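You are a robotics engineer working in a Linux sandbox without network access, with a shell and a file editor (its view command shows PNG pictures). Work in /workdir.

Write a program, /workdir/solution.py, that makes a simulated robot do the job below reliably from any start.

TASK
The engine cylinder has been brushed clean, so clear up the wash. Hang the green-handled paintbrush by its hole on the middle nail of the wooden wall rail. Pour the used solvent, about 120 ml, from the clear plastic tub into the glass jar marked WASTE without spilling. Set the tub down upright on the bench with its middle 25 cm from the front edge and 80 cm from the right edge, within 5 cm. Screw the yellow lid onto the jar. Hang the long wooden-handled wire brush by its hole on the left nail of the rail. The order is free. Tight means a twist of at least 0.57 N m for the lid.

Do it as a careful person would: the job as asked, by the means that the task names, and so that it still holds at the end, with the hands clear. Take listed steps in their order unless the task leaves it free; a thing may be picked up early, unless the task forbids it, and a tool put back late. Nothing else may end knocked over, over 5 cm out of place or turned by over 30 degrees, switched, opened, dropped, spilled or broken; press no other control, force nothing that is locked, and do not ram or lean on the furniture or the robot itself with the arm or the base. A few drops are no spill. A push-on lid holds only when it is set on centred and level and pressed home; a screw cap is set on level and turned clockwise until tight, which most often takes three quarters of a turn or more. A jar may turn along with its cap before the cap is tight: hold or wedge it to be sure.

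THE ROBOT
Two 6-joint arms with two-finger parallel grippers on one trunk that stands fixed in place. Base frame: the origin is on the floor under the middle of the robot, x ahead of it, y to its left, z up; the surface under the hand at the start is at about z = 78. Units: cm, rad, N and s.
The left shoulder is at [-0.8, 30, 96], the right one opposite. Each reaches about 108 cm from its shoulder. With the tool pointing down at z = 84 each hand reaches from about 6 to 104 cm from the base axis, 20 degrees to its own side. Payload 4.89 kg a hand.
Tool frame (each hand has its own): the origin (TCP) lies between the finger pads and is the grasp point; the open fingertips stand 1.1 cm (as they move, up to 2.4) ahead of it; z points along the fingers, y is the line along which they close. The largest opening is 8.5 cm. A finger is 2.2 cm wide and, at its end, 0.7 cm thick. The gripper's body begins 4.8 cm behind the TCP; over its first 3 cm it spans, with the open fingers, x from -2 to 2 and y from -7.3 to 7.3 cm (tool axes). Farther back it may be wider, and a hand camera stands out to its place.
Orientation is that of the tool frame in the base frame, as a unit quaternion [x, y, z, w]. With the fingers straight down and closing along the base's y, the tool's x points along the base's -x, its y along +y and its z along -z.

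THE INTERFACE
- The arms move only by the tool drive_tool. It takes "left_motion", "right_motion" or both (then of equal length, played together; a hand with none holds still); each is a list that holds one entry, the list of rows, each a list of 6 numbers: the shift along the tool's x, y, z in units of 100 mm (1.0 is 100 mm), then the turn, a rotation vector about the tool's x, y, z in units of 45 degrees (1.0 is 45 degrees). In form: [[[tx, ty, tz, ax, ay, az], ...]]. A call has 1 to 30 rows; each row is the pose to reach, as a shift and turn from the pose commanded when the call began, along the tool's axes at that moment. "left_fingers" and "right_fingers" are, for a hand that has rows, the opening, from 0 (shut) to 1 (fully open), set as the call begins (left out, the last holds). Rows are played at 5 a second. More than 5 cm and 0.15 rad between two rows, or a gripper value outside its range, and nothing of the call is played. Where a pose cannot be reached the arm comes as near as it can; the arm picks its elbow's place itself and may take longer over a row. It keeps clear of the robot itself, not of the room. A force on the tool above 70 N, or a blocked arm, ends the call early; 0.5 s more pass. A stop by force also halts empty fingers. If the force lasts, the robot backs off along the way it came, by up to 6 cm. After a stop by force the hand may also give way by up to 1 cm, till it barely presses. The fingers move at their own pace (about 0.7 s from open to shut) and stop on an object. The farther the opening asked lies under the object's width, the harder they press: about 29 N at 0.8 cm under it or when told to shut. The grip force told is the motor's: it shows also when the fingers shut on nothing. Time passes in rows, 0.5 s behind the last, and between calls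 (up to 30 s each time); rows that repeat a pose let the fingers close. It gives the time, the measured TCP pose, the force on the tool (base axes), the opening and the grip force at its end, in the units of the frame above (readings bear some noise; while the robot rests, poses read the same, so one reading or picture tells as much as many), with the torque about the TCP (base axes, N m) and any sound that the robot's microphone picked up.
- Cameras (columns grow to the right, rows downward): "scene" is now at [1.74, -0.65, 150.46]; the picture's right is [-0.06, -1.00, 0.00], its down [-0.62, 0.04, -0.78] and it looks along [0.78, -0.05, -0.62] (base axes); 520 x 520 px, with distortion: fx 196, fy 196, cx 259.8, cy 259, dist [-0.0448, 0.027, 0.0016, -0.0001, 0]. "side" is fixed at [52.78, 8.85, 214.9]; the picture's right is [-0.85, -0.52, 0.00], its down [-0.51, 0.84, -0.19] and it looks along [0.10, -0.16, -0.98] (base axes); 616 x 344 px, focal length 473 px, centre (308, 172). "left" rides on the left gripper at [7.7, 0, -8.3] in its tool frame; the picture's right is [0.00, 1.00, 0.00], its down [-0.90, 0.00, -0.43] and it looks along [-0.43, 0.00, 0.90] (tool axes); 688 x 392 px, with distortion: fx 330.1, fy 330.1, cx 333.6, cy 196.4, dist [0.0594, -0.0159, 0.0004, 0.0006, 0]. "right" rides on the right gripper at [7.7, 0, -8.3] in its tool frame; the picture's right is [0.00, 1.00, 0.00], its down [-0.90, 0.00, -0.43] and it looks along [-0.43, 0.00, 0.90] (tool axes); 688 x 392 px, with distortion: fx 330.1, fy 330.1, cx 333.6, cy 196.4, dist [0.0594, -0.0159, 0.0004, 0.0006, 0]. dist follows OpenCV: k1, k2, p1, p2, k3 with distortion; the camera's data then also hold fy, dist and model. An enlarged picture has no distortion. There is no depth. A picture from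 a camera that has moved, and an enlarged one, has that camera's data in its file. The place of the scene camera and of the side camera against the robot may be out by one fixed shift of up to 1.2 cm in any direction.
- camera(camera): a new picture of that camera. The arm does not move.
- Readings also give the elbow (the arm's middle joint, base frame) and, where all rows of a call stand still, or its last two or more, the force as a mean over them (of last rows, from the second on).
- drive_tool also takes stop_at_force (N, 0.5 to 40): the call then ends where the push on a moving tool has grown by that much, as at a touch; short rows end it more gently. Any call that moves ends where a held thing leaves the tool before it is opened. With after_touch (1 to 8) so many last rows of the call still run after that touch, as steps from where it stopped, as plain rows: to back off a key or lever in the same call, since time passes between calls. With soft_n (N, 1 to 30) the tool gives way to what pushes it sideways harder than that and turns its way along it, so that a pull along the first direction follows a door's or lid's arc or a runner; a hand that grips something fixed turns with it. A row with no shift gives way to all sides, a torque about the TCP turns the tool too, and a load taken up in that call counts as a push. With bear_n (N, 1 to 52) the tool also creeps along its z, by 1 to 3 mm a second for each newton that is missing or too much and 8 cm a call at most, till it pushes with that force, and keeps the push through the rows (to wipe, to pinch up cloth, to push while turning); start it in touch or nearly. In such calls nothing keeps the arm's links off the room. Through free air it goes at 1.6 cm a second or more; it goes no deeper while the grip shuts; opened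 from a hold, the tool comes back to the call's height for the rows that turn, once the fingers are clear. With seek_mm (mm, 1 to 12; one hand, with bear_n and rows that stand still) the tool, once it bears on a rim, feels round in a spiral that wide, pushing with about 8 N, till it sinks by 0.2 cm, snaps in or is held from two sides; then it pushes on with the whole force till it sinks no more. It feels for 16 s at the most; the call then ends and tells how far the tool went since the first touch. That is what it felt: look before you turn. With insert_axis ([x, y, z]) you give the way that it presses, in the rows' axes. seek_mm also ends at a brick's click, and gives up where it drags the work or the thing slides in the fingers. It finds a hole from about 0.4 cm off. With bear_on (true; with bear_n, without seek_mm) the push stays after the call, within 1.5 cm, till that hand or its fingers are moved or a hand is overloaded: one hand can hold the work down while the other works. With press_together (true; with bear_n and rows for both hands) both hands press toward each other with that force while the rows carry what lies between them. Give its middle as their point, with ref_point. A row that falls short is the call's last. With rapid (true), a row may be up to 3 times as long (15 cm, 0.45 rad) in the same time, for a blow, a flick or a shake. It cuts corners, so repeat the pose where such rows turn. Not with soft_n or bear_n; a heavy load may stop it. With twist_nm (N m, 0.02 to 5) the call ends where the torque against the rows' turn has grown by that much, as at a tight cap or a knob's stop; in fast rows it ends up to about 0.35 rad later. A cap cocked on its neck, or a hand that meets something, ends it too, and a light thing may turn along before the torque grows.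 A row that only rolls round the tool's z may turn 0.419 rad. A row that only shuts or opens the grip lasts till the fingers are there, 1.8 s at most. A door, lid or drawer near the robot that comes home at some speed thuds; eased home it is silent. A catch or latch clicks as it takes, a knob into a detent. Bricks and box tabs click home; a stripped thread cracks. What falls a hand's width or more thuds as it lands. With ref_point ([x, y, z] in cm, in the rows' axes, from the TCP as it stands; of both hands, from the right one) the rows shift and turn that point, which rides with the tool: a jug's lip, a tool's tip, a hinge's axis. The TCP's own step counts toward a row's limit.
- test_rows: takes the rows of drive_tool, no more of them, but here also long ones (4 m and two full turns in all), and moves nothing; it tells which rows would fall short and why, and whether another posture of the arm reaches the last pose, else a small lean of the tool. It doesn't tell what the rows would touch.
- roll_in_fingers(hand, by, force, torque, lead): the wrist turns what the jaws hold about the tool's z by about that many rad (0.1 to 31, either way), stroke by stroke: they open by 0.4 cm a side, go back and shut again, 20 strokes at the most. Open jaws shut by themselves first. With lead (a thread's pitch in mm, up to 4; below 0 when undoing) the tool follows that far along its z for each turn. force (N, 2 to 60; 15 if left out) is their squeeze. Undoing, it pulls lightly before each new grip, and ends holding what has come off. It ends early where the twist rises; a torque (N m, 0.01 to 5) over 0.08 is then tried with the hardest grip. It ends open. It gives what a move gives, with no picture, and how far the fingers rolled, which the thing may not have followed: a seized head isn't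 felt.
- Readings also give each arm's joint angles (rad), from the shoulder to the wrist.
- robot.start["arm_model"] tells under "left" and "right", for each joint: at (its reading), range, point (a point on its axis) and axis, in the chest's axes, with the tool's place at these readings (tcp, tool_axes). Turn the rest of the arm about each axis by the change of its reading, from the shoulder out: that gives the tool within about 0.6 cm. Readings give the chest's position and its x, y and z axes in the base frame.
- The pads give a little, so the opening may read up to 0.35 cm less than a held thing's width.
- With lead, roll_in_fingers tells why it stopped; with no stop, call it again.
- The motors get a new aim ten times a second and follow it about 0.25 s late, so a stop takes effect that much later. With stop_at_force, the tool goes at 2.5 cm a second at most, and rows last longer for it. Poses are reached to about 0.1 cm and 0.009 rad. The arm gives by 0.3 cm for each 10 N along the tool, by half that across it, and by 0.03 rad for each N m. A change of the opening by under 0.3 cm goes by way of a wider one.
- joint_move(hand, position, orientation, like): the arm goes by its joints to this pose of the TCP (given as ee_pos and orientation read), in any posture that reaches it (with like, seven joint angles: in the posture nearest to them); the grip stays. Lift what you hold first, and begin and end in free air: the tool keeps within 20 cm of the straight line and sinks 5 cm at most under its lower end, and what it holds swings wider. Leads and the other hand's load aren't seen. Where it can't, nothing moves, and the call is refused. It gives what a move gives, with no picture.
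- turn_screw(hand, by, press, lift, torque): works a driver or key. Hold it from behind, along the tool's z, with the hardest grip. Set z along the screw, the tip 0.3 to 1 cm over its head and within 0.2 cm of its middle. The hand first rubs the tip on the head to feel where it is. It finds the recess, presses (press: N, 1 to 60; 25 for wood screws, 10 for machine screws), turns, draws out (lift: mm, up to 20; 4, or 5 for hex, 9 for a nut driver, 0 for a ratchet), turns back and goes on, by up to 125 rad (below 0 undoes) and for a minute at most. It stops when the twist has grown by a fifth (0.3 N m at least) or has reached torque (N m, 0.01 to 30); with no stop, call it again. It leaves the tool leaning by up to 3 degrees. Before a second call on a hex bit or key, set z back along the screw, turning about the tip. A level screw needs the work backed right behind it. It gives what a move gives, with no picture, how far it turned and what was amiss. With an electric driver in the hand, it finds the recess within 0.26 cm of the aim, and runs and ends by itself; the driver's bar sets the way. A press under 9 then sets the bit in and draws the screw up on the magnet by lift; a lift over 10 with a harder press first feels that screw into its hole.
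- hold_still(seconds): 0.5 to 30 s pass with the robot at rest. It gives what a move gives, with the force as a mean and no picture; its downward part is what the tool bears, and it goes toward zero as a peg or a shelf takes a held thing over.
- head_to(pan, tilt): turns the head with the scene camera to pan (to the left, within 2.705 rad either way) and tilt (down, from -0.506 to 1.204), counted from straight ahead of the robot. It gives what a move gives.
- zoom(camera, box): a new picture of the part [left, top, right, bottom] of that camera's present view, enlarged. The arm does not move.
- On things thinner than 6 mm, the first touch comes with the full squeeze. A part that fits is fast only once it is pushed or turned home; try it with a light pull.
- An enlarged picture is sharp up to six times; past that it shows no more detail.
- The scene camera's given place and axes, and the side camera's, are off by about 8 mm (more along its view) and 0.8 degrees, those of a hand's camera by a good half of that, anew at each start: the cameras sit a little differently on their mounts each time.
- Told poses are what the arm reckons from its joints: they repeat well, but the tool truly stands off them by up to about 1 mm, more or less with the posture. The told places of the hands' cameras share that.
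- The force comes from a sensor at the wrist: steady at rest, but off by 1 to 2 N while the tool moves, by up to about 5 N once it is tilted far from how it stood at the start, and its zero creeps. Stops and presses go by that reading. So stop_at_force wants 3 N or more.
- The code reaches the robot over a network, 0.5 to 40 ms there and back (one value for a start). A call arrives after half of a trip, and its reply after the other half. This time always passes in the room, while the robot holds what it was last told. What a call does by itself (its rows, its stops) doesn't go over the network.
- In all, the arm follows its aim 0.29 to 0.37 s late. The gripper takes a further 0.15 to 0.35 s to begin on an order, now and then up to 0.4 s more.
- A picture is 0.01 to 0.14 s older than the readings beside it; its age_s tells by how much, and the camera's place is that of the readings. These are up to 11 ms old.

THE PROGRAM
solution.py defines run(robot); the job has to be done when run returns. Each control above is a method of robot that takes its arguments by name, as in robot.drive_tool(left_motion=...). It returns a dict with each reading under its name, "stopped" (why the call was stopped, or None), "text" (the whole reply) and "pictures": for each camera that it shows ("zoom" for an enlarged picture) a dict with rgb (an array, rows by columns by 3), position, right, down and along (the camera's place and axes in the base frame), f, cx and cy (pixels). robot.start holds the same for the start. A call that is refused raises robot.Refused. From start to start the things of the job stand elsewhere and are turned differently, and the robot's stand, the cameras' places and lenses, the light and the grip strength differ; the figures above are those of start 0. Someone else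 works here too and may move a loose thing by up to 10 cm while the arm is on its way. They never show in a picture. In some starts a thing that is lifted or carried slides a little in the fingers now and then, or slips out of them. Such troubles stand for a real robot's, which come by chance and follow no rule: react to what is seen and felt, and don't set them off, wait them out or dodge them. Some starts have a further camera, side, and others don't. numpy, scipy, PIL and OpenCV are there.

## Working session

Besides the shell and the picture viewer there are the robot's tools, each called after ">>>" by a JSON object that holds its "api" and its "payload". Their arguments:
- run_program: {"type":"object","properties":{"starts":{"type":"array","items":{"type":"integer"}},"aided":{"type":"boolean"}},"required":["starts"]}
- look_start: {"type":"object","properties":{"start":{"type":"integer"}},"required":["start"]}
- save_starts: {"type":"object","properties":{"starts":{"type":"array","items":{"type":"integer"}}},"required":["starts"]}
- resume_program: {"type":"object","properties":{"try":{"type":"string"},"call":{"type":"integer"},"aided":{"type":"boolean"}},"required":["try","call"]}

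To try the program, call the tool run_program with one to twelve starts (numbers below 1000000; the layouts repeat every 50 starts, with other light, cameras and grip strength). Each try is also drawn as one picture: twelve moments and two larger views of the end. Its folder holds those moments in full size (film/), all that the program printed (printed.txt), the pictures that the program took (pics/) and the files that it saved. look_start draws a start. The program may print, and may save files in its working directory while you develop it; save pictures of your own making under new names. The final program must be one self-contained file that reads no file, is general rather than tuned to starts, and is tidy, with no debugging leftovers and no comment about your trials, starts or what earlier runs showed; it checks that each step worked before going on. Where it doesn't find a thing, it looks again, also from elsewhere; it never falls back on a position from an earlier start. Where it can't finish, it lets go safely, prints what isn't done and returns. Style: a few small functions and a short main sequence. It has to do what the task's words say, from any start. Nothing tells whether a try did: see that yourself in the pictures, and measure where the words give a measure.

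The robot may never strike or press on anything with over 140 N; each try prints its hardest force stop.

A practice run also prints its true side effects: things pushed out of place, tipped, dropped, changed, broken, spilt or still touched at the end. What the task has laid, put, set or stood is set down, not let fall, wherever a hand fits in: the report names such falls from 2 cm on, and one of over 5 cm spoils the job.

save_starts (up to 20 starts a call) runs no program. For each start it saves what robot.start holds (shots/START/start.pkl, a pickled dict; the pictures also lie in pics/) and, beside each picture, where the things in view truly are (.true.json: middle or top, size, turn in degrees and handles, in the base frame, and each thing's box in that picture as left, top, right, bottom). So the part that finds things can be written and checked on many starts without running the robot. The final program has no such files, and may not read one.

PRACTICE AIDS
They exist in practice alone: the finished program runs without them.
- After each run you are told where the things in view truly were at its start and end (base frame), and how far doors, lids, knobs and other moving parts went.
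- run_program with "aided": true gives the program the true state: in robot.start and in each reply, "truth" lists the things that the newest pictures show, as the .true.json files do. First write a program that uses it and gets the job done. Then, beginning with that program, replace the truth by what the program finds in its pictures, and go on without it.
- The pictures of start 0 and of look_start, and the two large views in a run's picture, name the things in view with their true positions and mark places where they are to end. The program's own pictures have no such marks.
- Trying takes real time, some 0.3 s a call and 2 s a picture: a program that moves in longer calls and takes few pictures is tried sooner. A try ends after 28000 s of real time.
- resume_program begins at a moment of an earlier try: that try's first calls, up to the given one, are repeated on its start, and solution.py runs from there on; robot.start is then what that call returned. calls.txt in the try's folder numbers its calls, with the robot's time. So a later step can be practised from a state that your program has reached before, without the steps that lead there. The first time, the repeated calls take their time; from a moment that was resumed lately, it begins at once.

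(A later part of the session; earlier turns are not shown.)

```bash
cd /workdir/dev; sed -n 330,700p main.py
```

```text
LID_RADIUS, JAR_RING, JAR_MOUTH, LID_SEAT, TUB_HEIGHT, ON_SIDE = 4.26, 12.4, 13.8, 14.4, 5.5, 1.5
HANDLE_FACE = handle([-6, -5, -4, -2.8, 0, 2.2, 4, 5, 6], [1.75, 1.3, 0.75, 0.65, 0.95, 1.2, 1.0, 0.65, 0])
STOCK_FACE = handle([-13.3, -13, -12, -1, 0.5, 2, 10, 12.2, 13, 13.3], [0, 0.9, 1.5, 1.5, 1.05, 0.95, 1.17, 1.17, 0.75, 0])
STOCK_UNTUFTED = handle([-1, 0.5, 2, 10, 12.2, 13, 13.3], [1.5, 1.05, 0.95, 1.17, 1.17, 0.75, 0])
STOCK_EDGE = handle([-13.3, 13.3], [0.8, 0.8])
LID = Thing("lid", yellow, ((1.4, disc(LID_RADIUS)),), 4.3, 1, 0.5)
LID_ON_JAR = Thing("lid on the jar", yellow, ((LID_SEAT, disc(LID_RADIUS)),), 4.3, 1, 0.6)
JAR = Thing("jar", yellow_streak, ((JAR_RING, disc(4.18, 3.82)),), 5.0, 1, 0.28)
TUB = Thing("tub", pale_streak, ((TUB_HEIGHT, tub_rim),), 8.8, 180, 0.36)
GREEN_HANDLE = Thing("paintbrush", green, ((TUB_HEIGHT + 0.6, HANDLE_FACE), (0.6, HANDLE_FACE)), 6.3, 360, 0.5)
WOODEN_STOCK = Thing("wire brush", wood, ((3.4, STOCK_FACE), (1.0, STOCK_UNTUFTED), (ON_SIDE, STOCK_EDGE)), 13.3, 360, 0.68)


# ---------------------------------------------------------------- seeing

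def blobs(mask, width):
    """Outlines of the parts of a mask that are at least width pixels wide."""
    mask = cv2.morphologyEx(np.uint8(mask), cv2.MORPH_OPEN, np.ones((width, width)))
    return cv2.findContours(mask, cv2.RETR_EXTERNAL, cv2.CHAIN_APPROX_NONE)[0]


def match(picture, thing, outline, plane, span, scale, angles):
    """The best contrast of a thing's outline within span of a plane's origin, and the thing's pose there."""
    x, y = grid(thing.size + 1, scale)
    image = thing.colour(picture.flatten(plane, span + thing.size + 1, scale), scale)
    border = cv2.getStructuringElement(cv2.MORPH_ELLIPSE, (int(1.5 * scale) | 1,) * 2)
    fits = []
    for a in rad(angles):
        inside = outline(x * np.cos(a) + y * np.sin(a), y * np.cos(a) - x * np.sin(a)).astype(np.float32)
        around = cv2.dilate(inside, border) - inside
        contrast = cv2.matchTemplate(image, inside / inside.sum() - around / around.sum(), cv2.TM_CCORR)
        _, best, _, spot = cv2.minMaxLoc(cv2.GaussianBlur(contrast, (0, 0), 0.06 * scale))
        fits.append((best, plane @ shift(*(np.array(spot) - len(contrast) // 2) / scale, 0) @ turn(Z * a)))
    return max(fits, key=lambda fit: fit[0])


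def locate(picture, thing, near, span, strictness=1.0):
    """The pose of a thing that the picture shows within span of a place, or None."""
    angles, fine = np.arange(0, thing.symmetry, 3), np.arange(-3, 3.1, 0.5) if thing.symmetry > 1 else [0]
    fits = []
    for height, outline in thing.outlines:
        _, place = match(picture, thing, outline, shift(*near[:2], BENCH + height), span, 4, angles)
        fits.append(match(picture, thing, outline, place, 1, 16, fine))
    contrast, place = max(fits, key=lambda fit: fit[0])
    DEBUG(contrast, place, [round(f[0], 2) for f in fits])
    return place if contrast > strictness * thing.contrast else None


def ring(radius, middle=0 * Z, sweep=180):
    """Points on a level circle, within sweep degrees of x, each with its normal."""
    return [(middle + radius * heading(a), heading(a)) for a in rad(np.arange(7.5 - sweep, sweep, 15))]


def sight(picture, guess, edges, window):
    """The origin of a shape whose edges, as points and normals, lie near a guessed pose; its size tells the distance."""
    eye, scale = at(picture.pose), 80
    plane = pose(at(guess), at(guess) - eye, picture.pose[:3, 0])
    points, normals = np.array(edges).swapaxes(0, 1) @ (inv(plane) @ guess)[:3, :3].T
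    points = points[:, :2] / (1 + points[:, 2:] / norm(at(guess) - eye))
    image = np.log(picture.flatten(plane, window + 1.5 * np.abs(points).max(), scale) + 20)
    slopes = np.stack([cv2.Sobel(cv2.GaussianBlur(image, (0, 0), 1.5), -1, *axis) for axis in ((1, 0), (0, 1))], -1)
    tensor, reach = slopes.swapaxes(2, 3) @ slopes, round(window * scale)
    sizes = np.geomspace(0.7, 1.45, 37)
    votes = np.zeros((len(sizes), 2 * reach + 1, 2 * reach + 1), np.float32)
    for point, (c, s) in zip(points, unit(normals[:, :2])):
        across, along = (np.abs(np.tensordot(tensor, np.float32(np.outer(v, v)))) ** 0.5 for v in ((c, s), (-s, c)))
        edge = cv2.GaussianBlur(ramp(across - 2 * along, 0, 2) ** 0.5, (0, 0), 1)
        for layer, size in zip(votes, sizes):
            layer += cv2.getRectSubPix(edge, layer.shape, tuple(size * scale * point + len(image) // 2))
    k, row, column = np.unravel_index(np.argmax(votes * (1 - 0.2 * np.abs(sizes - 1))[:, None, None]), votes.shape)
    DEBUG(votes[k, row, column] / len(points), sizes[k])
    return eye + (apply(plane, [(column - reach) / scale, (row - reach) / scale, 0]) - eye) / sizes[k]


def overlook(arm, spot, distance):
    """A pose that points at a spot from above, leaning no more than the arm's reach asks for."""
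    out = arm.outward(spot)
    leans = [np.sin(a) * out - np.cos(a) * Z for a in rad([0, 10, -10, 20, 30, 40])]
    views = [arm.rolled(pose(spot - distance * z, z, -out), 0) @ shift(3 * X) for z in leans]
    return max(views, key=lambda T: min(arm.slack(T), 3))


def search(arm, thing, seen):
    """Likely poses of a thing: where it was last seen, then what shows from high up over all the bench within reach."""
    spots = [np.array([x, y * arm.sign, BENCH]) for x, y in ((42, -30), (66, -28), (35, -12), (60, 0), (40, -55))]
    if thing in seen:
        spots.insert(0, at(seen[thing]))
        yield seen[thing]
    for spot in spots:
        arm.hop(overlook(arm, spot, 42), OPEN)
        place = locate(arm.look(), thing, spot, 45, 0.8)
        if place is not None:
            yield place


def track(arm, thing, seen, viewpoint=None, grip=None):
    """Goes to viewpoint(the thing's pose) until the thing is seen just where expected; tells whether it is."""
    for _ in range(5):
        arm.hop(viewpoint(seen[thing]) if viewpoint else overlook(arm, at(seen[thing]), 2 * thing.size + 11), grip)
        place = locate(arm.look(), thing, at(seen[thing]), 13)
        if place is None:
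            return False
        moved, seen[thing] = norm(at(place) - at(seen[thing])), place
        if moved < 0.9:
            return True
    return False


def approach(arm, thing, seen, viewpoint=None):
    """Brings an empty hand over a thing and gives the thing's pose as seen from there."""
    for place in search(arm, thing, seen):
        seen[thing] = place
        if track(arm, thing, seen, viewpoint, OPEN):
            return seen[thing]
    raise Failed(f"the {thing.name} is nowhere to be seen")


def calibrate(arm, seen):
    """Finds how a hand's camera really sits on its mount, from the lid's outline in four views."""
    lid = at(approach(arm, LID, seen))
    circle = np.array([heading(a) for a in rad(np.arange(0, 360, 3))])
    rims, sides = np.vstack([circle * LID_RADIUS - 1.35 * Z, circle * LID_RADIUS]), circle[::5, :2].T
    views = []
    for back, height, roll in ((0, 20, 0), (11, 20, 1.57), (11, 20, -1.57), (8, 38, 0)):
        arm.travel(arm.rolled(pose(lid - back * arm.outward(lid) + height * Z, -Z, X), roll))
        picture = arm.zoom(lid, 6.5)
        found = blobs(tinged_yellow(picture.rgb), 9)
        if not found:
            raise Failed("the lid went out of view")
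        views.append((picture, (max(found, key=cv2.contourArea)[:, 0] @ sides).max(0)))

    def misfit(p):
        outlines = [(picture.pixel(rims + [*p[6:], lid[2]], picture.pose @ shift(p[:3]) @ turn(p[3:6])) @ sides).max(0)
                    - extent for picture, extent in views]
        return np.concatenate(outlines + [p[:3] * 4, p[3:6] * 300])

    fit = least_squares(misfit, [0] * 6 + list(lid[:2]), loss="soft_l1")
    if np.percentile(np.abs(fit.fun), 85) > 4:
        raise Failed("the views of the lid do not agree")
    arm.mount_error = arm.mount_error @ shift(fit.x[:3]) @ turn(fit.x[3:6])


def bench_edge(arm, spot, outward, along):
    """How far along outward the bench ends: at the first long straight change of colour beyond a spot on it."""
    for extra in (0, 8, -8):
        arm.hop(pose(spot + (8 + extra) * outward - 20 * along + 42 * Z, -Z, -along), OPEN)
        strip = arm.look().flatten(pose(spot, Z, outward), 60, 4)[140:340, 240:]
        shown = cv2.erode(strip.min(-1), np.ones((11, 11)))[:, 3:] > 0
        shade = np.log(cv2.blur(strip, (1, 9)) + 10)
        share = ((norm(shade[:, 3:] - shade[:, :-3], axis=-1) > 0.17) & shown).mean(0)
        if share.max() > 0.65:
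            return spot @ outward + (np.argmax(share > 0.65) + 2.5) / 4
    raise Failed("an edge of the bench is not to be seen")


NAIL_AXIS = np.array([np.cos(rad(10)), 0, -np.sin(rad(10))])    # from a nail's tip into the rail
RAIL_LENGTH, NAIL_LENGTH, NAIL_RADIUS = 31.5, 4.7, 0.105


def find_rail(arm):
    """The middle of the rail's face: a long level brown bar on the wall ahead."""
    for y, z in ((-12, 128), (8, 134), (-32, 122)):
        arm.hop(pose([66, y * arm.sign, z], X, -Z), OPEN)
        picture = arm.look()
        redness = cv2.blur((picture.rgb[..., 0] + 5) / (picture.rgb[..., 1] + 5), (3, 3))
        for blob in blobs(redness > 1.13 * np.median(redness), 5):
            rays = picture.ray(blob[:, 0])
            low, high = np.percentile(rays / rays[:, :1], [2, 98], axis=0)
            _, length, width = high - low
            if length > 0.4 and 5 * width < length < 8 * width:
                return at(picture.pose) + (low + high) / 2 * RAIL_LENGTH / length
    raise Failed("the rail is not to be seen")


def sight_nail(arm, guess, view, window):
    """The tip of the nail near a guess, by triangulation from both sides of a view."""
    for aside in (3, 4):
        eyes, rays = [], []
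        for side in (-aside, aside):
            arm.travel(view @ shift(0, side, 0))
            picture = arm.zoom(guess, window + 0.3)
            eyes.append(at(picture.pose))
            rays.append(unit(sight(picture, placed(picture.pose, guess), ring(NAIL_RADIUS), window) - eyes[-1]))
        far = np.linalg.lstsq(np.column_stack([rays[0], -rays[1]]), eyes[1] - eyes[0], rcond=None)[0]
        a, b = eyes + far[:, None] * rays
        if norm(a - b) < 0.15 and norm(a - guess) < 1.5 * window:
            return (a + b) / 2
    raise Failed("the nail is not to be made out")


# ---------------------------------------------------------------- picking up and putting down

def take(arm, grip, opening, thinnest, thickest, aside=0 * Z):
    """Grips what lies at a pose under the hand and lifts it; the fingers come down aside of that pose and slide in."""
    arm.travel(shift(aside + 7 * Z) @ grip, opening)
    if arm.feel(shift(aside) @ grip, 6, 0.45) and arm.pose[2, 3] > grip[2, 3] + 0.3:
        raise Failed("the fingers met something on their way down")
    arm.drive(between(arm.aim, shift(-aside) @ arm.aim, 0.12))
    arm.grip(0)
    arm.taken_at = grip
    if not thinnest < arm.gap < thickest:
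        raise Failed("the grip missed")
    arm.line(shift(3 * Z) @ grip, 0.5)
    arm.rise()
    if arm.gap < thinnest:
        raise Failed("it slipped out of the fingers")


def release(arm, opening):
    arm.grip(opening)
    arm.taken_at = None
    arm.withdraw(arm.aim @ shift(-5 * Z))
    arm.rise()


def put(arm, grip):
    """Lowers what the hand holds toward a pose of the hand until it rests, and lets go."""
    if norm(at(arm.aim) - at(grip)) > 5:
        arm.hop(shift(9 * Z) @ grip)
        arm.feel(shift(2 * Z) @ grip, 5, 0.5)
    arm.feel(shift(-3.5 * Z) @ grip, 4, 0.15)
    release(arm, min(arm.gap + 2.5, OPEN))


def room(arm, grip, thing, seen, outline=()):
    """The room that a hand and the outline of its thing have; a low wrist has none over the crowded back of the bench."""
    points, wrist = np.vstack([apply(grip, HAND_OUTLINE), *outline]), apply(grip, -HAND * Z)
    gaps = [norm((points - at(seen[other]))[:, :2], axis=1).min() - other.size
            for other in seen if isinstance(other, Thing) and other is not thing]
    return min(5, 4 * arm.slack(grip), max(seen["tub's place"][0] + 10 - wrist[0], wrist[2] - BENCH - 20), *gaps)


def free_place(arm, thing, seen, hold):
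    """A pose on the bench between the arms that has room for a thing, and for a hand at hold in that pose's frame."""
    outline = np.outer([-1, 0, 1], thing.size * X)
    places = [shift(seen["tub's place"] + [x, y, 0]) @ turn(Z * (np.pi + yaw)) for x in (3, -7)
              for y in (0, 8, -8, 15, -15, 22, -22) for yaw in sorted(rad(np.arange(-180, 180, 15)), key=abs)]
    return max(places, key=lambda place: room(arm, place @ hold, thing, seen, apply(place, outline)))


# ---------------------------------------------------------------- hanging a brush

# hole, waist: the x of these on the brush; bore: the hole's radius; sink: how far the fingertips go under the outline;
# nail: the y of its nail from the rail's middle; edges: those to be seen round the hole
Brush = namedtuple("Brush", "thing hole waist bore sink opening nail edges")
ROUND_END = ring(1.19, 0.1 * X, 90) + [([-x, y, 0], Y) for x in np.arange(0, 1.6, 0.15) for y in (-1.17, 1.17)]
PAINTBRUSH = Brush(GREEN_HANDLE, 4.05, -2.45, 0.27, 0.35, 3.0, 0, ring(0.275))
WIRE_BRUSH = Brush(WOODEN_STOCK, 12.05, 2, 0.41, 2.9, 4.5, 11, ring(0.41, -0.65 * Z) + ring(0.41, 0.65 * Z) + ROUND_END)
SHANK = 6.5       # from the fingers to the hole
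LEAN = rad(7)     # of a hand on a brush, so that its camera looks straight through the hole
THREADED = 2.6    # how far a hole is pushed past the nail's tip


def brush_grip(arm, brush, place, x=0, lean=0):
    """The hand's pose at an x along a brush."""
    sink = min(brush.sink, place[2, 3] - BENCH - 0.3)
    grip = place @ pose(x * X, np.tan(lean) * X - Z, X) @ shift((sink - TIPS) * Z)
    return arm.rolled(grip, np.clip(arm.joints(grip)[0][5], -3, 3))


def hanging_grip(arm, brush, place):
    return brush_grip(arm, brush, place, brush.hole - SHANK, LEAN)


def on_side(place):
    return np.isclose(place[2, 3], BENCH + ON_SIDE)


def find_tufts(picture, place):
    """For the wire brush on its side: its pose with the right end forward, and the sign of the y that its tufts are at."""
    def ripple(choice):
        strip = picture.flatten(choice[0] @ shift(-7, 2 * choice[1], 0), 4, 10)[34:47].mean(axis=(0, 2))
        return np.abs(np.fft.rfft(strip * np.hanning(len(strip))))[9:14].max()

    return max(((place @ turn(Z * angle), side) for angle in (0, np.pi) for side in (1, -1)), key=ripple)


def lay_out(arm, brush, seen):
    """Lays a brush where either arm reaches it; one on its side is rolled until it tips onto its tufts."""
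    place = seen[brush.thing]
    place, tufts = find_tufts(arm.look(), place) if on_side(place) else (place, 0)
    waist = place @ shift(brush.waist * X)
    grips = [brush_grip(arm, brush._replace(sink=0.5) if tufts else brush, waist @ turn(Z * angle), 0, lean)
             for lean in rad([0, 20, -20, 35, -35]) for angle in (0, np.pi)]
    grip = max(grips, key=lambda T: min(arm.slack(T), arm.slack(shift(7 * Z) @ T), 3))
    hold = shift(3.5 * Z) @ turn(-X * tufts * rad(70)) @ inv(place) @ grip
    goal = free_place(arm, brush.thing, seen, hold)
    take(arm, grip, brush.opening, 0.8, 2.8)
    put(arm, goal @ hold)
    seen[brush.thing] = goal


def take_brush(arm, brush, seen):
    """Picks a brush up; gives the pose of its hole in the tool frame, with z through the hole."""
    place = approach(arm, brush.thing, seen, lambda place: shift(14 * Z) @ hanging_grip(arm, brush, place))
    if on_side(place):
        raise Failed("it lies on its side")
    grip = hanging_grip(arm, brush, place)
    take(arm, grip, brush.opening, 0.8, 2.8)
    return inv(grip) @ place @ pose([brush.hole, 0, 0.3], -Z, X)


def sight_hole(arm, brush, hole):
    """The pose of the held brush's hole as it is now: the brush may have slid or swung in the fingers."""
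    if arm.gap < 0.5:
        raise Failed("it slipped out of the fingers")
    picture, pivot = arm.zoom(at(arm.pose @ hole), 2.8), apply(hole, -SHANK * X) * Z
    for window in (2, 0.6, 0.3):
        found = apply(inv(arm.pose), sight(picture, arm.pose @ hole, brush.edges, window))
        hole = pose(found, np.cross(found - pivot, Y), found - pivot)
    return hole


def nail_frame(arm, tip, hole):
    """The most upright pose of a hole on a nail's tip that the arm can push home, and the slack that this leaves."""
    frames = [shift(tip) @ turn(Z * arm.sign * yaw) @ pose(0 * tip, NAIL_AXIS, Z) @ turn(-Z * arm.sign * roll)
              for roll, yaw in rad([(15, 0), (22, 0), (30, 0), (35, 3), (40, 6), (45, 8)])]
    slacks = [min(arm.slack(frame @ shift(THREADED * Z) @ inv(hole)), 1.2) for frame in frames]
    return frames[np.argmax(slacks)], max(slacks)


def plan_hanging(arms, brush, tip):
    """An arm that reaches the nail, and the brush with as deep a grip as that reach allows."""
    for sink in np.linspace(brush.sink, brush.sink / 2, 5):
        hole = shift((TIPS - sink) * Z) @ turn(-Y * LEAN) @ shift(SHANK, 0, -0.3)
        for arm in reversed(arms) if brush.nail > 0 else arms:
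            if nail_frame(arm, tip, hole)[1] > 0.6:
                return arm, brush._replace(sink=sink)
    raise Failed("the nail is out of reach")


def thread(arm, brush, hole, tip):
    """Slips the hole of the held brush over a nail; tells whether it went on."""
    def before(distance):
        return nail @ shift(-distance * Z) @ inv(hole)

    nail, _ = nail_frame(arm, tip, hole)
    arm.travel(before(24))
    arm.travel(shift(6 * Z) @ before(10))
    hole = sight_hole(arm, brush, hole)
    nail, slack = nail_frame(arm, tip, hole)
    if slack < -0.3 or norm(rotvec(hole)) > rad(25):
        raise Failed("it has swung too far in the fingers")
    nail = placed(nail, sight_nail(arm, tip, before(5), 1.2))
    arm.line(before(2), 1)
    hole = sight_hole(arm, brush, hole)
    for _ in range(4):
        miss = at(inv(nail) @ arm.pose @ hole) * [1, 1, 0]
        if norm(miss) < 0.05:
            break
        arm.drive([shift(-nail[:3, :3] @ miss) @ arm.aim] * 4)
    arm.feel(shift(-nail[:3, 2] * at(inv(nail) @ arm.pose @ hole)[2]) @ arm.aim, 4, 0.2)
    arm.feel(shift(NAIL_AXIS * THREADED) @ arm.aim, 4, 0.2)
    offset = at(arm.pose @ sight_hole(arm, brush, hole)) - at(nail)
    DEBUG(offset, at(hole), np.degrees(rotvec(hole)))
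    if offset @ NAIL_AXIS > THREADED - 1.3 and norm(np.cross(offset, NAIL_AXIS)) < brush.bore + 0.1:
        return True
    arm.withdraw(before(3))
    return False


def hangs(picture, brush, tip):
    """Whether a picture shows the brush's handle coming down from a nail."""
    plane = pose(tip + THREADED * NAIL_AXIS - 6 * Z, X, Y)
    DEBUG(brush.thing.colour(picture.flatten(plane, 2, 4), 4).max(1).mean())
    return brush.thing.colour(picture.flatten(plane, 2, 4), 4).max(1).mean() > 0.6


def fetch_brush(arms, brush, seen, tip):
    """Gets a brush into a hand that reaches its nail; gives that arm and the hole's pose in its tool frame."""
    near = min(arms, key=lambda arm: arm.sign * seen[brush.thing][1, 3])
```

```bash
cd /workdir/dev; sed -n 700,1100p main.py; cat dbg.py
```

```text
    near = min(arms, key=lambda arm: arm.sign * seen[brush.thing][1, 3])
    place = approach(near, brush.thing, seen)
    arm, brush = plan_hanging(arms, brush, tip)
    if on_side(place) or min(arm.slack(shift(z * Z) @ hanging_grip(arm, brush, place)) for z in (0, 14)) < 0.6:
        lay_out(near, brush, seen)
    if arm is not near:
        near.park()
    return arm, take_brush(arm, brush, seen)


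def hang(arms, seen, brush):
    guess = seen["rail"] + brush.nail * Y - NAIL_LENGTH * NAIL_AXIS
    scout = arms[int(guess[1] > 0)]
    tip = sight_nail(scout, guess, pose(guess, NAIL_AXIS, -Z) @ shift(-4, 0, -18), 3.5)
    already = hangs(scout.look(), brush, tip)
    scout.park()
    if not already:
        arm, hole = fetch_brush(arms, brush, seen, tip)
        arm.travel(placed(arm.aim, [62, tip[1] - 15 * arm.sign, CRUISE + 14]))
        if not any(thread(arm, brush, hole, tip) for _ in range(2)):
            raise Failed("the hole did not go over the nail")
        for opening in (3.5, 5, 6.5, OPEN):
            arm.grip(opening)
        arm.taken_at = None
        arm.withdraw(shift(-3 * X) @ arm.aim)
        arm.line(shift(-15 * X) @ arm.aim, 1)
        if not hangs(arm.look(), brush, tip):
            raise Failed("it is not seen hanging on the nail")
        arm.park()
    del seen[brush.thing]


# ---------------------------------------------------------------- emptying the tub

TUB_CORNERS = np.array([[x, y, z] for x in (-7.8, 0, 7.8) for y in (-5.4, 5.4) for z in (0, -TUB_HEIGHT)])
TUB_GRIP = pose([-7.1, 0, -1.1], np.tan(rad(8)) * X - Z, -Y)    # on a sloping end wall
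TUB_LIP = shift(6.7, -4.4, 0) @ turn(-Z * rad(45))              # the far corner, on the camera's side
SOLVENT_LEVEL = 4.0                                             # under the rim
FULL_TILT = 90


def pouring(jar, bearing, tilt):
    """The tub's pose when tipped by tilt degrees over its far corner, close above the jar's mouth."""
    lift = JAR_MOUTH - JAR_RING + np.interp(tilt, [0, 45, 80], [8.5, 5.2, 2.4])
    return shift(at(jar)) @ turn(Z * bearing) @ shift(-0.8, 0, lift) @ turn(Y * rad(tilt)) @ inv(TUB_LIP)


def best_pour(arm, jar):
    """The slack and bearing of the way of pouring that leaves the arm and the tub the most room."""
    def slack(bearing):
        load = apply(inv(TUB_GRIP), TUB_CORNERS)
        return min(arm.slack(pouring(jar, bearing, tilt) @ TUB_GRIP, load) for tilt in range(0, FULL_TILT + 1, 10))

    return max((slack(bearing), bearing) for bearing in rad(np.arange(0, 360, 10)))


def take_tub(arm, seen):
    def grip(place):
        ends = [place @ turn(Z * angle) @ TUB_GRIP for angle in (0, np.pi)]
        return max(ends, key=lambda T: min(arm.slack(T), 1) * 20 - T[0, 3])

    approach(arm, TUB, seen)
    take(arm, grip(approach(arm, TUB, seen, lambda place: shift(12 * Z) @ grip(place))), 3.2, 0.12, 1.2)


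def tub_slide(arm):
    """How far the held tub has slid down the fingers, judged by the solvent's level on its far wall."""
    wall = arm.pose @ inv(TUB_GRIP) @ pose([1.5, 4.4, -SOLVENT_LEVEL - 1.5], Y, X)
    tint = olive(arm.look().flatten(wall, 3.5, 10)).mean(1)
    steps = np.convolve(tint, [1] * 8 + [-1] * 8, "valid") / 8
    DEBUG(steps.max(), (np.argmax(steps) - 12) / 10)
    return max(np.argmax(steps) - 12, 0) / 10 if steps.max() > 0.25 else 0


def pour(arm, seen):
    def ready(jar):
        return shift(3 * Z) @ pouring(jar, best_pour(arm, jar)[1], 0) @ TUB_GRIP

    if not track(arm, JAR, seen, lambda jar: shift(14 * Z) @ ready(jar)) or not track(arm, JAR, seen, ready):
        raise Failed("the jar is no longer where it was")
    slack, bearing = best_pour(arm, seen[JAR])
    if slack < 0:
        raise Failed("there is no room to pour")
    arm.travel(shift(3 * Z) @ pouring(seen[JAR], bearing, 0) @ TUB_GRIP)
    slide = tub_slide(arm)
    if slide > 2.3:
        raise Failed("the tub has slid too far in the fingers")
    path = [pouring(seen[JAR], bearing, tilt) @ TUB_GRIP @ shift(-slide * Z) for tilt in range(FULL_TILT + 1)]
    arm.line(path[0], 1)
    stopped = arm.drive(path[:24:3] + path[24:] + path[-1:] * 15)
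    reached = np.argmin([norm(rotvec(inv(arm.aim) @ T)) for T in path])
    seen["poured"] = reached > FULL_TILT - 3
    back = [shift(2 * Z) @ T for T in path[reached:0:-4] + path[:1]]
    arm.follow(between(arm.aim, back[0], 1) + back)
    if stopped:
        raise Failed(f"the pour was cut short ({stopped})")


def stand_tub(arm, seen):
    """Sets the held tub on its place, turned so that it and the hand keep clear of the other things."""
    places = [shift(seen["tub's place"] + TUB_HEIGHT * Z) @ turn(Z * yaw) for yaw in rad(np.arange(0, 360, 30))]
    seen[TUB] = max(places, key=lambda place: room(arm, place @ TUB_GRIP, TUB, seen, apply(place, TUB_CORNERS)))
    put(arm, seen[TUB] @ TUB_GRIP)


def empty_tub(arms, seen):
    arm = arms[0]
    approach(arm, JAR, seen)
    take_tub(arm, seen)
    if not seen.get("poured"):
        pour(arm, seen)
    stand_tub(arm, seen)
    tub = approach(arm, TUB, seen)
    if norm((at(tub) - seen["tub's place"])[:2]) > 3:
        raise Failed("the tub stands off its place")
    seen["poured"] = np.median(olive(arm.look().flatten(shift(-5 * Z) @ tub, 2.5, 4))) < 0.85
    if not seen["poured"]:
        raise Failed("there is solvent left in the tub")


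# ---------------------------------------------------------------- closing the jar

# The lid is as wide as the open hand, so the fingers slide onto it from one side, and turn it by pressing on its top.
LID_GRIP = shift(1.1, 0, 0)
SLANT_GRIP = shift(0.9, 0, -0.4) @ turn(-Y * rad(43))
TIPPING = pose(4.8 * Z, -Z, X) @ turn(Y * rad(76))
SNUG, TIGHT, FIRM = 0.2, 0.57, 0.78    # N m: the twist of a lid that is run down, the one asked for, the one to aim at


def lid_frame(arm, middle, roll=0):
    """A pose in the middle of the lid's top, with z down."""
    return arm.rolled(pose(middle, -Z, X), roll)


def lid_grip(arm, seen, hold):
    """A pose of the hand, at hold in a lid frame, that keeps clear of the other things."""
    grips = [lid_frame(arm, at(seen[LID]), roll) @ hold for roll in sorted(rad(np.arange(-160, 161, 20)), key=abs)]
    return max(grips, key=lambda grip: room(arm, grip, LID, seen))


def take_lid(arm, seen, hold):
    grip = lid_grip(arm, seen, hold)
    take(arm, grip, OPEN, 7.5, 8.7, 1.4 * unit((at(grip) - at(seen[LID])) * [1, 1, 0]))


def upside_down(picture, lid):
    """Whether the lid shows the shade along the inside of its rim."""
    light, radius = picture.flatten(lid, 4, 10)[..., 1], np.hypot(*grid(4, 10))
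    DEBUG(np.median(light[np.abs(radius - 3.75) < 0.25]) / np.median(light[radius < 2.5]))
    return np.median(light[np.abs(radius - 3.75) < 0.25]) < 0.87 * np.median(light[radius < 2.5])


def turn_over(arm, seen):
    """Takes the lid from aslant and stands it on its edge, leaning so that it tips onto its other face."""
    arm.hop(shift(14 * Z) @ lid_grip(arm, seen, SLANT_GRIP))
    take_lid(arm, seen, SLANT_GRIP)
    seen[LID] = free_place(arm, LID, seen, TIPPING)
    put(arm, seen[LID] @ TIPPING)


def lid_slide(arm):
    """How far the held lid sits from its proper place along the tool's x, judged by its near edge."""
    underside = arm.pose @ shift(LID_RADIUS - LID_GRIP[0, 3], 0, 1.4)
    strip = tinged_yellow(arm.look().flatten(underside, 1.5, 40))[50:71].mean(0)
    return (np.argmax(strip < 0.5) - 60) / 40


def set_lid(arm, seen):
    """Picks the lid up and seats it on the jar's neck."""
    def seat(jar):
        return lid_frame(arm, [*jar[:2, 3], BENCH + LID_SEAT]) @ LID_GRIP

    approach(arm, JAR, seen)
    approach(arm, LID, seen, lambda _: shift(16 * Z) @ lid_grip(arm, seen, LID_GRIP))
    if upside_down(arm.look(), seen[LID]):
        turn_over(arm, seen)
        raise Failed("it lay upside down")
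    take_lid(arm, seen, LID_GRIP)
    if not track(arm, JAR, seen, lambda jar: seat(jar) @ shift(-6, 0, -11)):
        raise Failed("the jar is no longer where it was")
    slide = lid_slide(arm)
    DEBUG(slide, apply(inv(arm.pose), TRUTH['lid']['centre']) + [1.1, 0, -0.7] if TRUTH else '')
    if abs(slide) > 1:
        raise Failed("the lid has shifted in the fingers")
    seated = seat(seen[JAR]) @ shift(-slide * X)
    arm.line(shift(2.2 * Z) @ seated, 1.5)
    touched = arm.feel(shift(-1 * Z) @ seated, 4, 0.12)
    if arm.pose[2, 3] > seated[2, 3] + 0.4:
        arm.drive([arm.aim] * 3, bear_n=4, seek_mm=8)
        arm.aim = placed(arm.aim, at(arm.pose))
    if not touched or arm.pose[2, 3] > seated[2, 3] + 0.4:
        raise Failed("the lid did not go over the neck")
    seen[LID_ON_JAR] = arm.pose @ shift(slide * X) @ inv(LID_GRIP)
    arm.grip(OPEN)
    arm.withdraw(arm.aim @ shift(1.2 * X))
    release(arm, OPEN)


def bear_down(arm, rest, push):
    """Nudges the hand until it pushes straight down with so many newtons."""
    for _ in range(14):
        excess = arm.force - rest - push * Z
        if abs(excess[2]) < 3.5 and norm(excess[:2]) < 7:
            return
        arm.drive(between(arm.aim, shift(np.clip(excess * [0.008, 0.008, 0.025], -0.7, 0.7)) @ arm.aim, 0.2))


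def wedge(arm, jar, distance):
    """The pose of an open hand that has a distance to go till both its fingertips lie against the jar's side."""
    out = arm.outward(at(jar))
    return pose([*jar[:2, 3], BENCH + 8.8] - (3.7 + distance) * out, np.tan(rad(52)) * out - Z, -Z)


def steady(arm, jar):
    """Wedges the jar between the open fingers and keeps pushing."""
    arm.line(wedge(arm, jar, 1.5), 1)
    if not arm.feel(wedge(arm, jar, -1), 4, 0.15):
        raise Failed("the fingers did not meet the jar")
    arm.drive([arm.aim] * 10, bear_n=7, bear_on=True, insert_axis=list(arm.outward(at(jar)) @ arm.aim[:3, :3]))


def tighten(arm, lid, helper=None):
    """Turns the lid clockwise under two fingertips until it is firm or slips; gives the greatest twist it took."""
    start = shift(3.5 * Z) @ lid
    arm.hop(start, 5.5)
    rest, no_twist = arm.force, arm.moment[2]
    if not arm.feel(shift(Z) @ lid, 6, 0.15):
        raise Failed("the fingers did not meet the lid")
    if helper:
        bear_down(arm, rest, 59)
        steady(helper, lid)
    twists, turned = [SNUG if helper else 0], 0
    while turned < (0.7 if helper else 5.6) and max(twists) < FIRM:
        push, step = (30, 0.2) if max(twists) < SNUG else (59, 0.04)
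        bear_down(arm, rest, push)
        arm.drive([arm.aim @ turn(Z * step * part) for part in (0.5, 1)])
        turned += step
        twists.append(arm.moment[2] - no_twist)
        if max(twists[:-5], default=0) > max(SNUG, max(twists) - 0.04):
            break
    if helper:
        helper.withdraw(wedge(helper, lid, 6))
    arm.withdraw(placed(arm.aim, at(start)))
    arm.grip(OPEN)
    DEBUG(turned, np.array(twists[-14:]))
    return max(twists)


def close_jar(arms, seen):
    right, left = arms
    if LID_ON_JAR not in seen or not track(right, LID_ON_JAR, seen, grip=OPEN):
        set_lid(right, seen)
    lid = approach(right, LID_ON_JAR, seen)
    twist = tighten(right, lid_frame(right, at(lid), -2.9))
    if SNUG < twist < FIRM - 0.08:
        lid = approach(right, LID_ON_JAR, seen)
        lid = pose(at(lid), -Z, left.outward(at(lid))) @ turn(-0.3 * Z)
        right.hop(shift(12 * Z) @ lid)
        left.hop(wedge(left, lid, 8), OPEN)
        twist = max(twist, tighten(right, lid, left))
    if twist < TIGHT + 0.05:
        raise Failed(f"the lid took a twist of only {twist:.2f} N m")


# ---------------------------------------------------------------- the job

def survey(arms, seen):
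    """Calibrates the hand cameras, and finds the rail, the brushes, the jar and the tub's place."""
    right, left = arms
    for arm in (left, right):
        arm.park()
        grey = np.median(arm.look().rgb[:250] * arm.cast, axis=(0, 1))
        arm.cast = grey / grey.mean()
    calibrate(right, seen)
    edge = -bench_edge(right, np.array([64, -45, BENCH]), -Y, X)
    approach(right, JAR, seen)
    approach(right, GREEN_HANDLE, seen)
    right.park()
    calibrate(left, seen)
    front = -bench_edge(left, np.array([50, 12, BENCH]), -X, -Y)
    seen["tub's place"] = np.array([front + 25, edge + 80, BENCH])
    approach(left, WOODEN_STOCK, seen)
    seen["rail"] = find_rail(left)
    DEBUG(seen["rail"], seen["tub's place"])
    left.park()


def recover(arm):
    """Backs away from the wall, puts back what the hand still holds, and parks."""
    for _ in range(3):
        try:
            if arm.aim[0, 2] > 0.7 and arm.aim[0, 3] > 80:
                arm.line(shift(-15 * X) @ arm.aim, 1)
            if arm.taken_at is not None:
                arm.grip(0)
                if arm.gap > 0.12:
                    put(arm, arm.taken_at)
                arm.taken_at = None
            arm.park()
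            return
        except (Failed, arm.robot.Refused) as trouble:
            print(f"Could not clear the {arm.side} hand: {trouble}")


def attempt(what, step, arms, *args):
    """Tries a step up to seven times; tells whether it worked."""
    for _ in range(7):
        try:
            step(arms, *args)
            return True
        except (Failed, arms[0].robot.Refused) as trouble:
            print(f"Trouble with {what}: {trouble}")
            for arm in arms:
                recover(arm)
    return False


def run(robot):
    arms, seen = (Arm(robot, "right"), Arm(robot, "left")), {}
    ready = attempt("looking around", survey, arms, seen)
    paintbrush = ready and attempt("the paintbrush", hang, arms, seen, PAINTBRUSH)
    wire_brush = ready and attempt("the wire brush", hang, arms, seen, WIRE_BRUSH)
    tub = paintbrush and attempt("the tub", empty_tub, arms, seen)
    lid = tub and attempt("the lid", close_jar, arms, seen)
    for arm in reversed(arms):
        recover(arm)
    results = {"hanging the paintbrush": paintbrush, "hanging the wire brush": wire_brush,
               "emptying the tub and setting it down": tub, "screwing the lid on": lid}
    undone = [what for what, done in results.items() if not done]
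    print("Not done: " + ", ".join(undone) if undone else "The wash is cleared up.")

# ---- debug harness
import time as _time
np.set_printoptions(precision=2,suppress=True,linewidth=200)
_LOG=[]; _P={}; TRUTH={}; OFFSET=np.zeros(3); _N=[0]
def note(*a): _LOG.append(f'[{_N[0]}] '+' '.join(f'{v:.2f}' if isinstance(v,(float,np.floating)) else str(v) for v in a))
import sys as _sys
_last=[None]
def DEBUG(*a):
    n=_sys._getframe(1).f_code.co_name
    if n=='locate': _last[0]=a
    else: note('#',n,*a)
_print=print
def print(*a): note('PRINT',*a); _print(*[str(v)[:150] for v in a])
class _Robot:
    def __init__(s,r): s._r=r; s.start=r.start; s.Refused=r.Refused
    def __getattr__(s,n):
        def f(**k):
            _N[0]+=1
            r=getattr(s._r,n)(**k)
            if 'left_ee_pos' in r:
                for sd in ('left','right'): _P[sd]=shift(r[sd+'_ee_pos'])@turn(Rotation.from_quat(r[sd+'_orientation']).as_rotvec())
            for t in r.get('truth') or []:
                o=TRUTH.get(t['name'])
                if t['name']=='lid' and t['size'][0]<7: continue
                if o and 'centre' in t and norm(np.subtract(t['centre'],o['centre']))>0.8:
                    note('~',t['name'],t['centre'],t['yaw'],t.get('tilt'),*[('inhand',apply(inv(P),t['centre'])) for P in _P.values() if norm(at(P)-t['centre'])<12])
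                TRUTH[t['name']]=t
            if n=='drive_tool':
                side='left' if 'left_motion' in k else 'right'
                extra=[l[:200] for l in r['text'].split('\n') if 'joints allow' not in l and not l.startswith(('left_','right_','chest','head','t:','hardest'))]
                note('  .',side[0],len(k[side+'_motion'][0]),'t',r['t'],r[side+'_ee_pos'],'F',r[side+'_wrist_force'],'Mz',r[side+'_moment'][2],'gap',r[side+'_finger_gap'],r[side+'_finger_force'],*(['!!']+extra if extra else []))
            return r
        return f
_NAMES={'lid on the jar':('lid',0),'lid':('lid',0),'jar':('waste jar',0),'tub':('wash tub',0),'paintbrush':('pale bristled brush',-3.5),'wire brush':('wire brush',0)}
_locate=locate
def locate(picture,thing,near,span,*a):
    r=_locate(picture,thing,near,span,*a); c,P,cs=_last[0]; n,o=_NAMES[thing.name]; t=TRUTH.get(n); e=''
    if t:
        e=apply(P,[o,0,0])[:2]-t['centre'][:2]
        if thing.symmetry>1: e=np.r_[e,(np.degrees(rotvec(P)[2])-t['yaw']-180+thing.symmetry/2)%thing.symmetry-thing.symmetry/2]
    note('locate',thing.name,span,'c',c,'ok' if r is not None else 'NONE',at(P),'err',e,*(cs if len(cs)>1 else []))
    return r
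import pickle as _pk
_attempt=attempt; _THINGS={t.name:t for t in (LID,LID_ON_JAR,JAR,TUB,GREEN_HANDLE,WOODEN_STOCK)}; _S=[]
def _save():
    arms,seen=_S
    return repr(({getattr(k,'name',k):np.round(np.array(v,float),5).tolist() for k,v in seen.items()},[(a.mount_error.round(6).tolist(),a.cast.tolist()) for a in arms]))
def attempt(what,step,arms,seen,*a):
    _S[:]=arms,seen; open('state.txt','a').write(f'{_N[0]} {what}|{_save()}\n'); note('STEP',what)
    return _attempt(what,step,arms,seen,*a)
def restore(robot,state):
    robot.start['pictures']={s:robot.camera(camera=s)['pictures'][s] for s in ('left','right')}
    robot.start.update({k:v for k,v in robot.hold_still(seconds=0.5).items() if k!='pictures'})
    arms=Arm(robot,'right'),Arm(robot,'left')
    for a,(m,c) in zip(arms,state[1]): a.mount_error,a.cast=np.array(m),np.array(c)
    return arms,{_THINGS.get(k,k):np.array(v) for k,v in state[0].items()}
_run=run
def run(robot):
    for t in robot.start.get('truth') or []:
        TRUTH[t['name']]=t
        if t['name']=='wash bench': OFFSET[:]=np.array(t['top'])-[62.2,0,78]
    t0=_time.process_time()
    try: _run(_Robot(robot))
    finally:
        note('cpu',_time.process_time()-t0); open('log.txt','w').write('\n'.join(_LOG)+'\n')
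```

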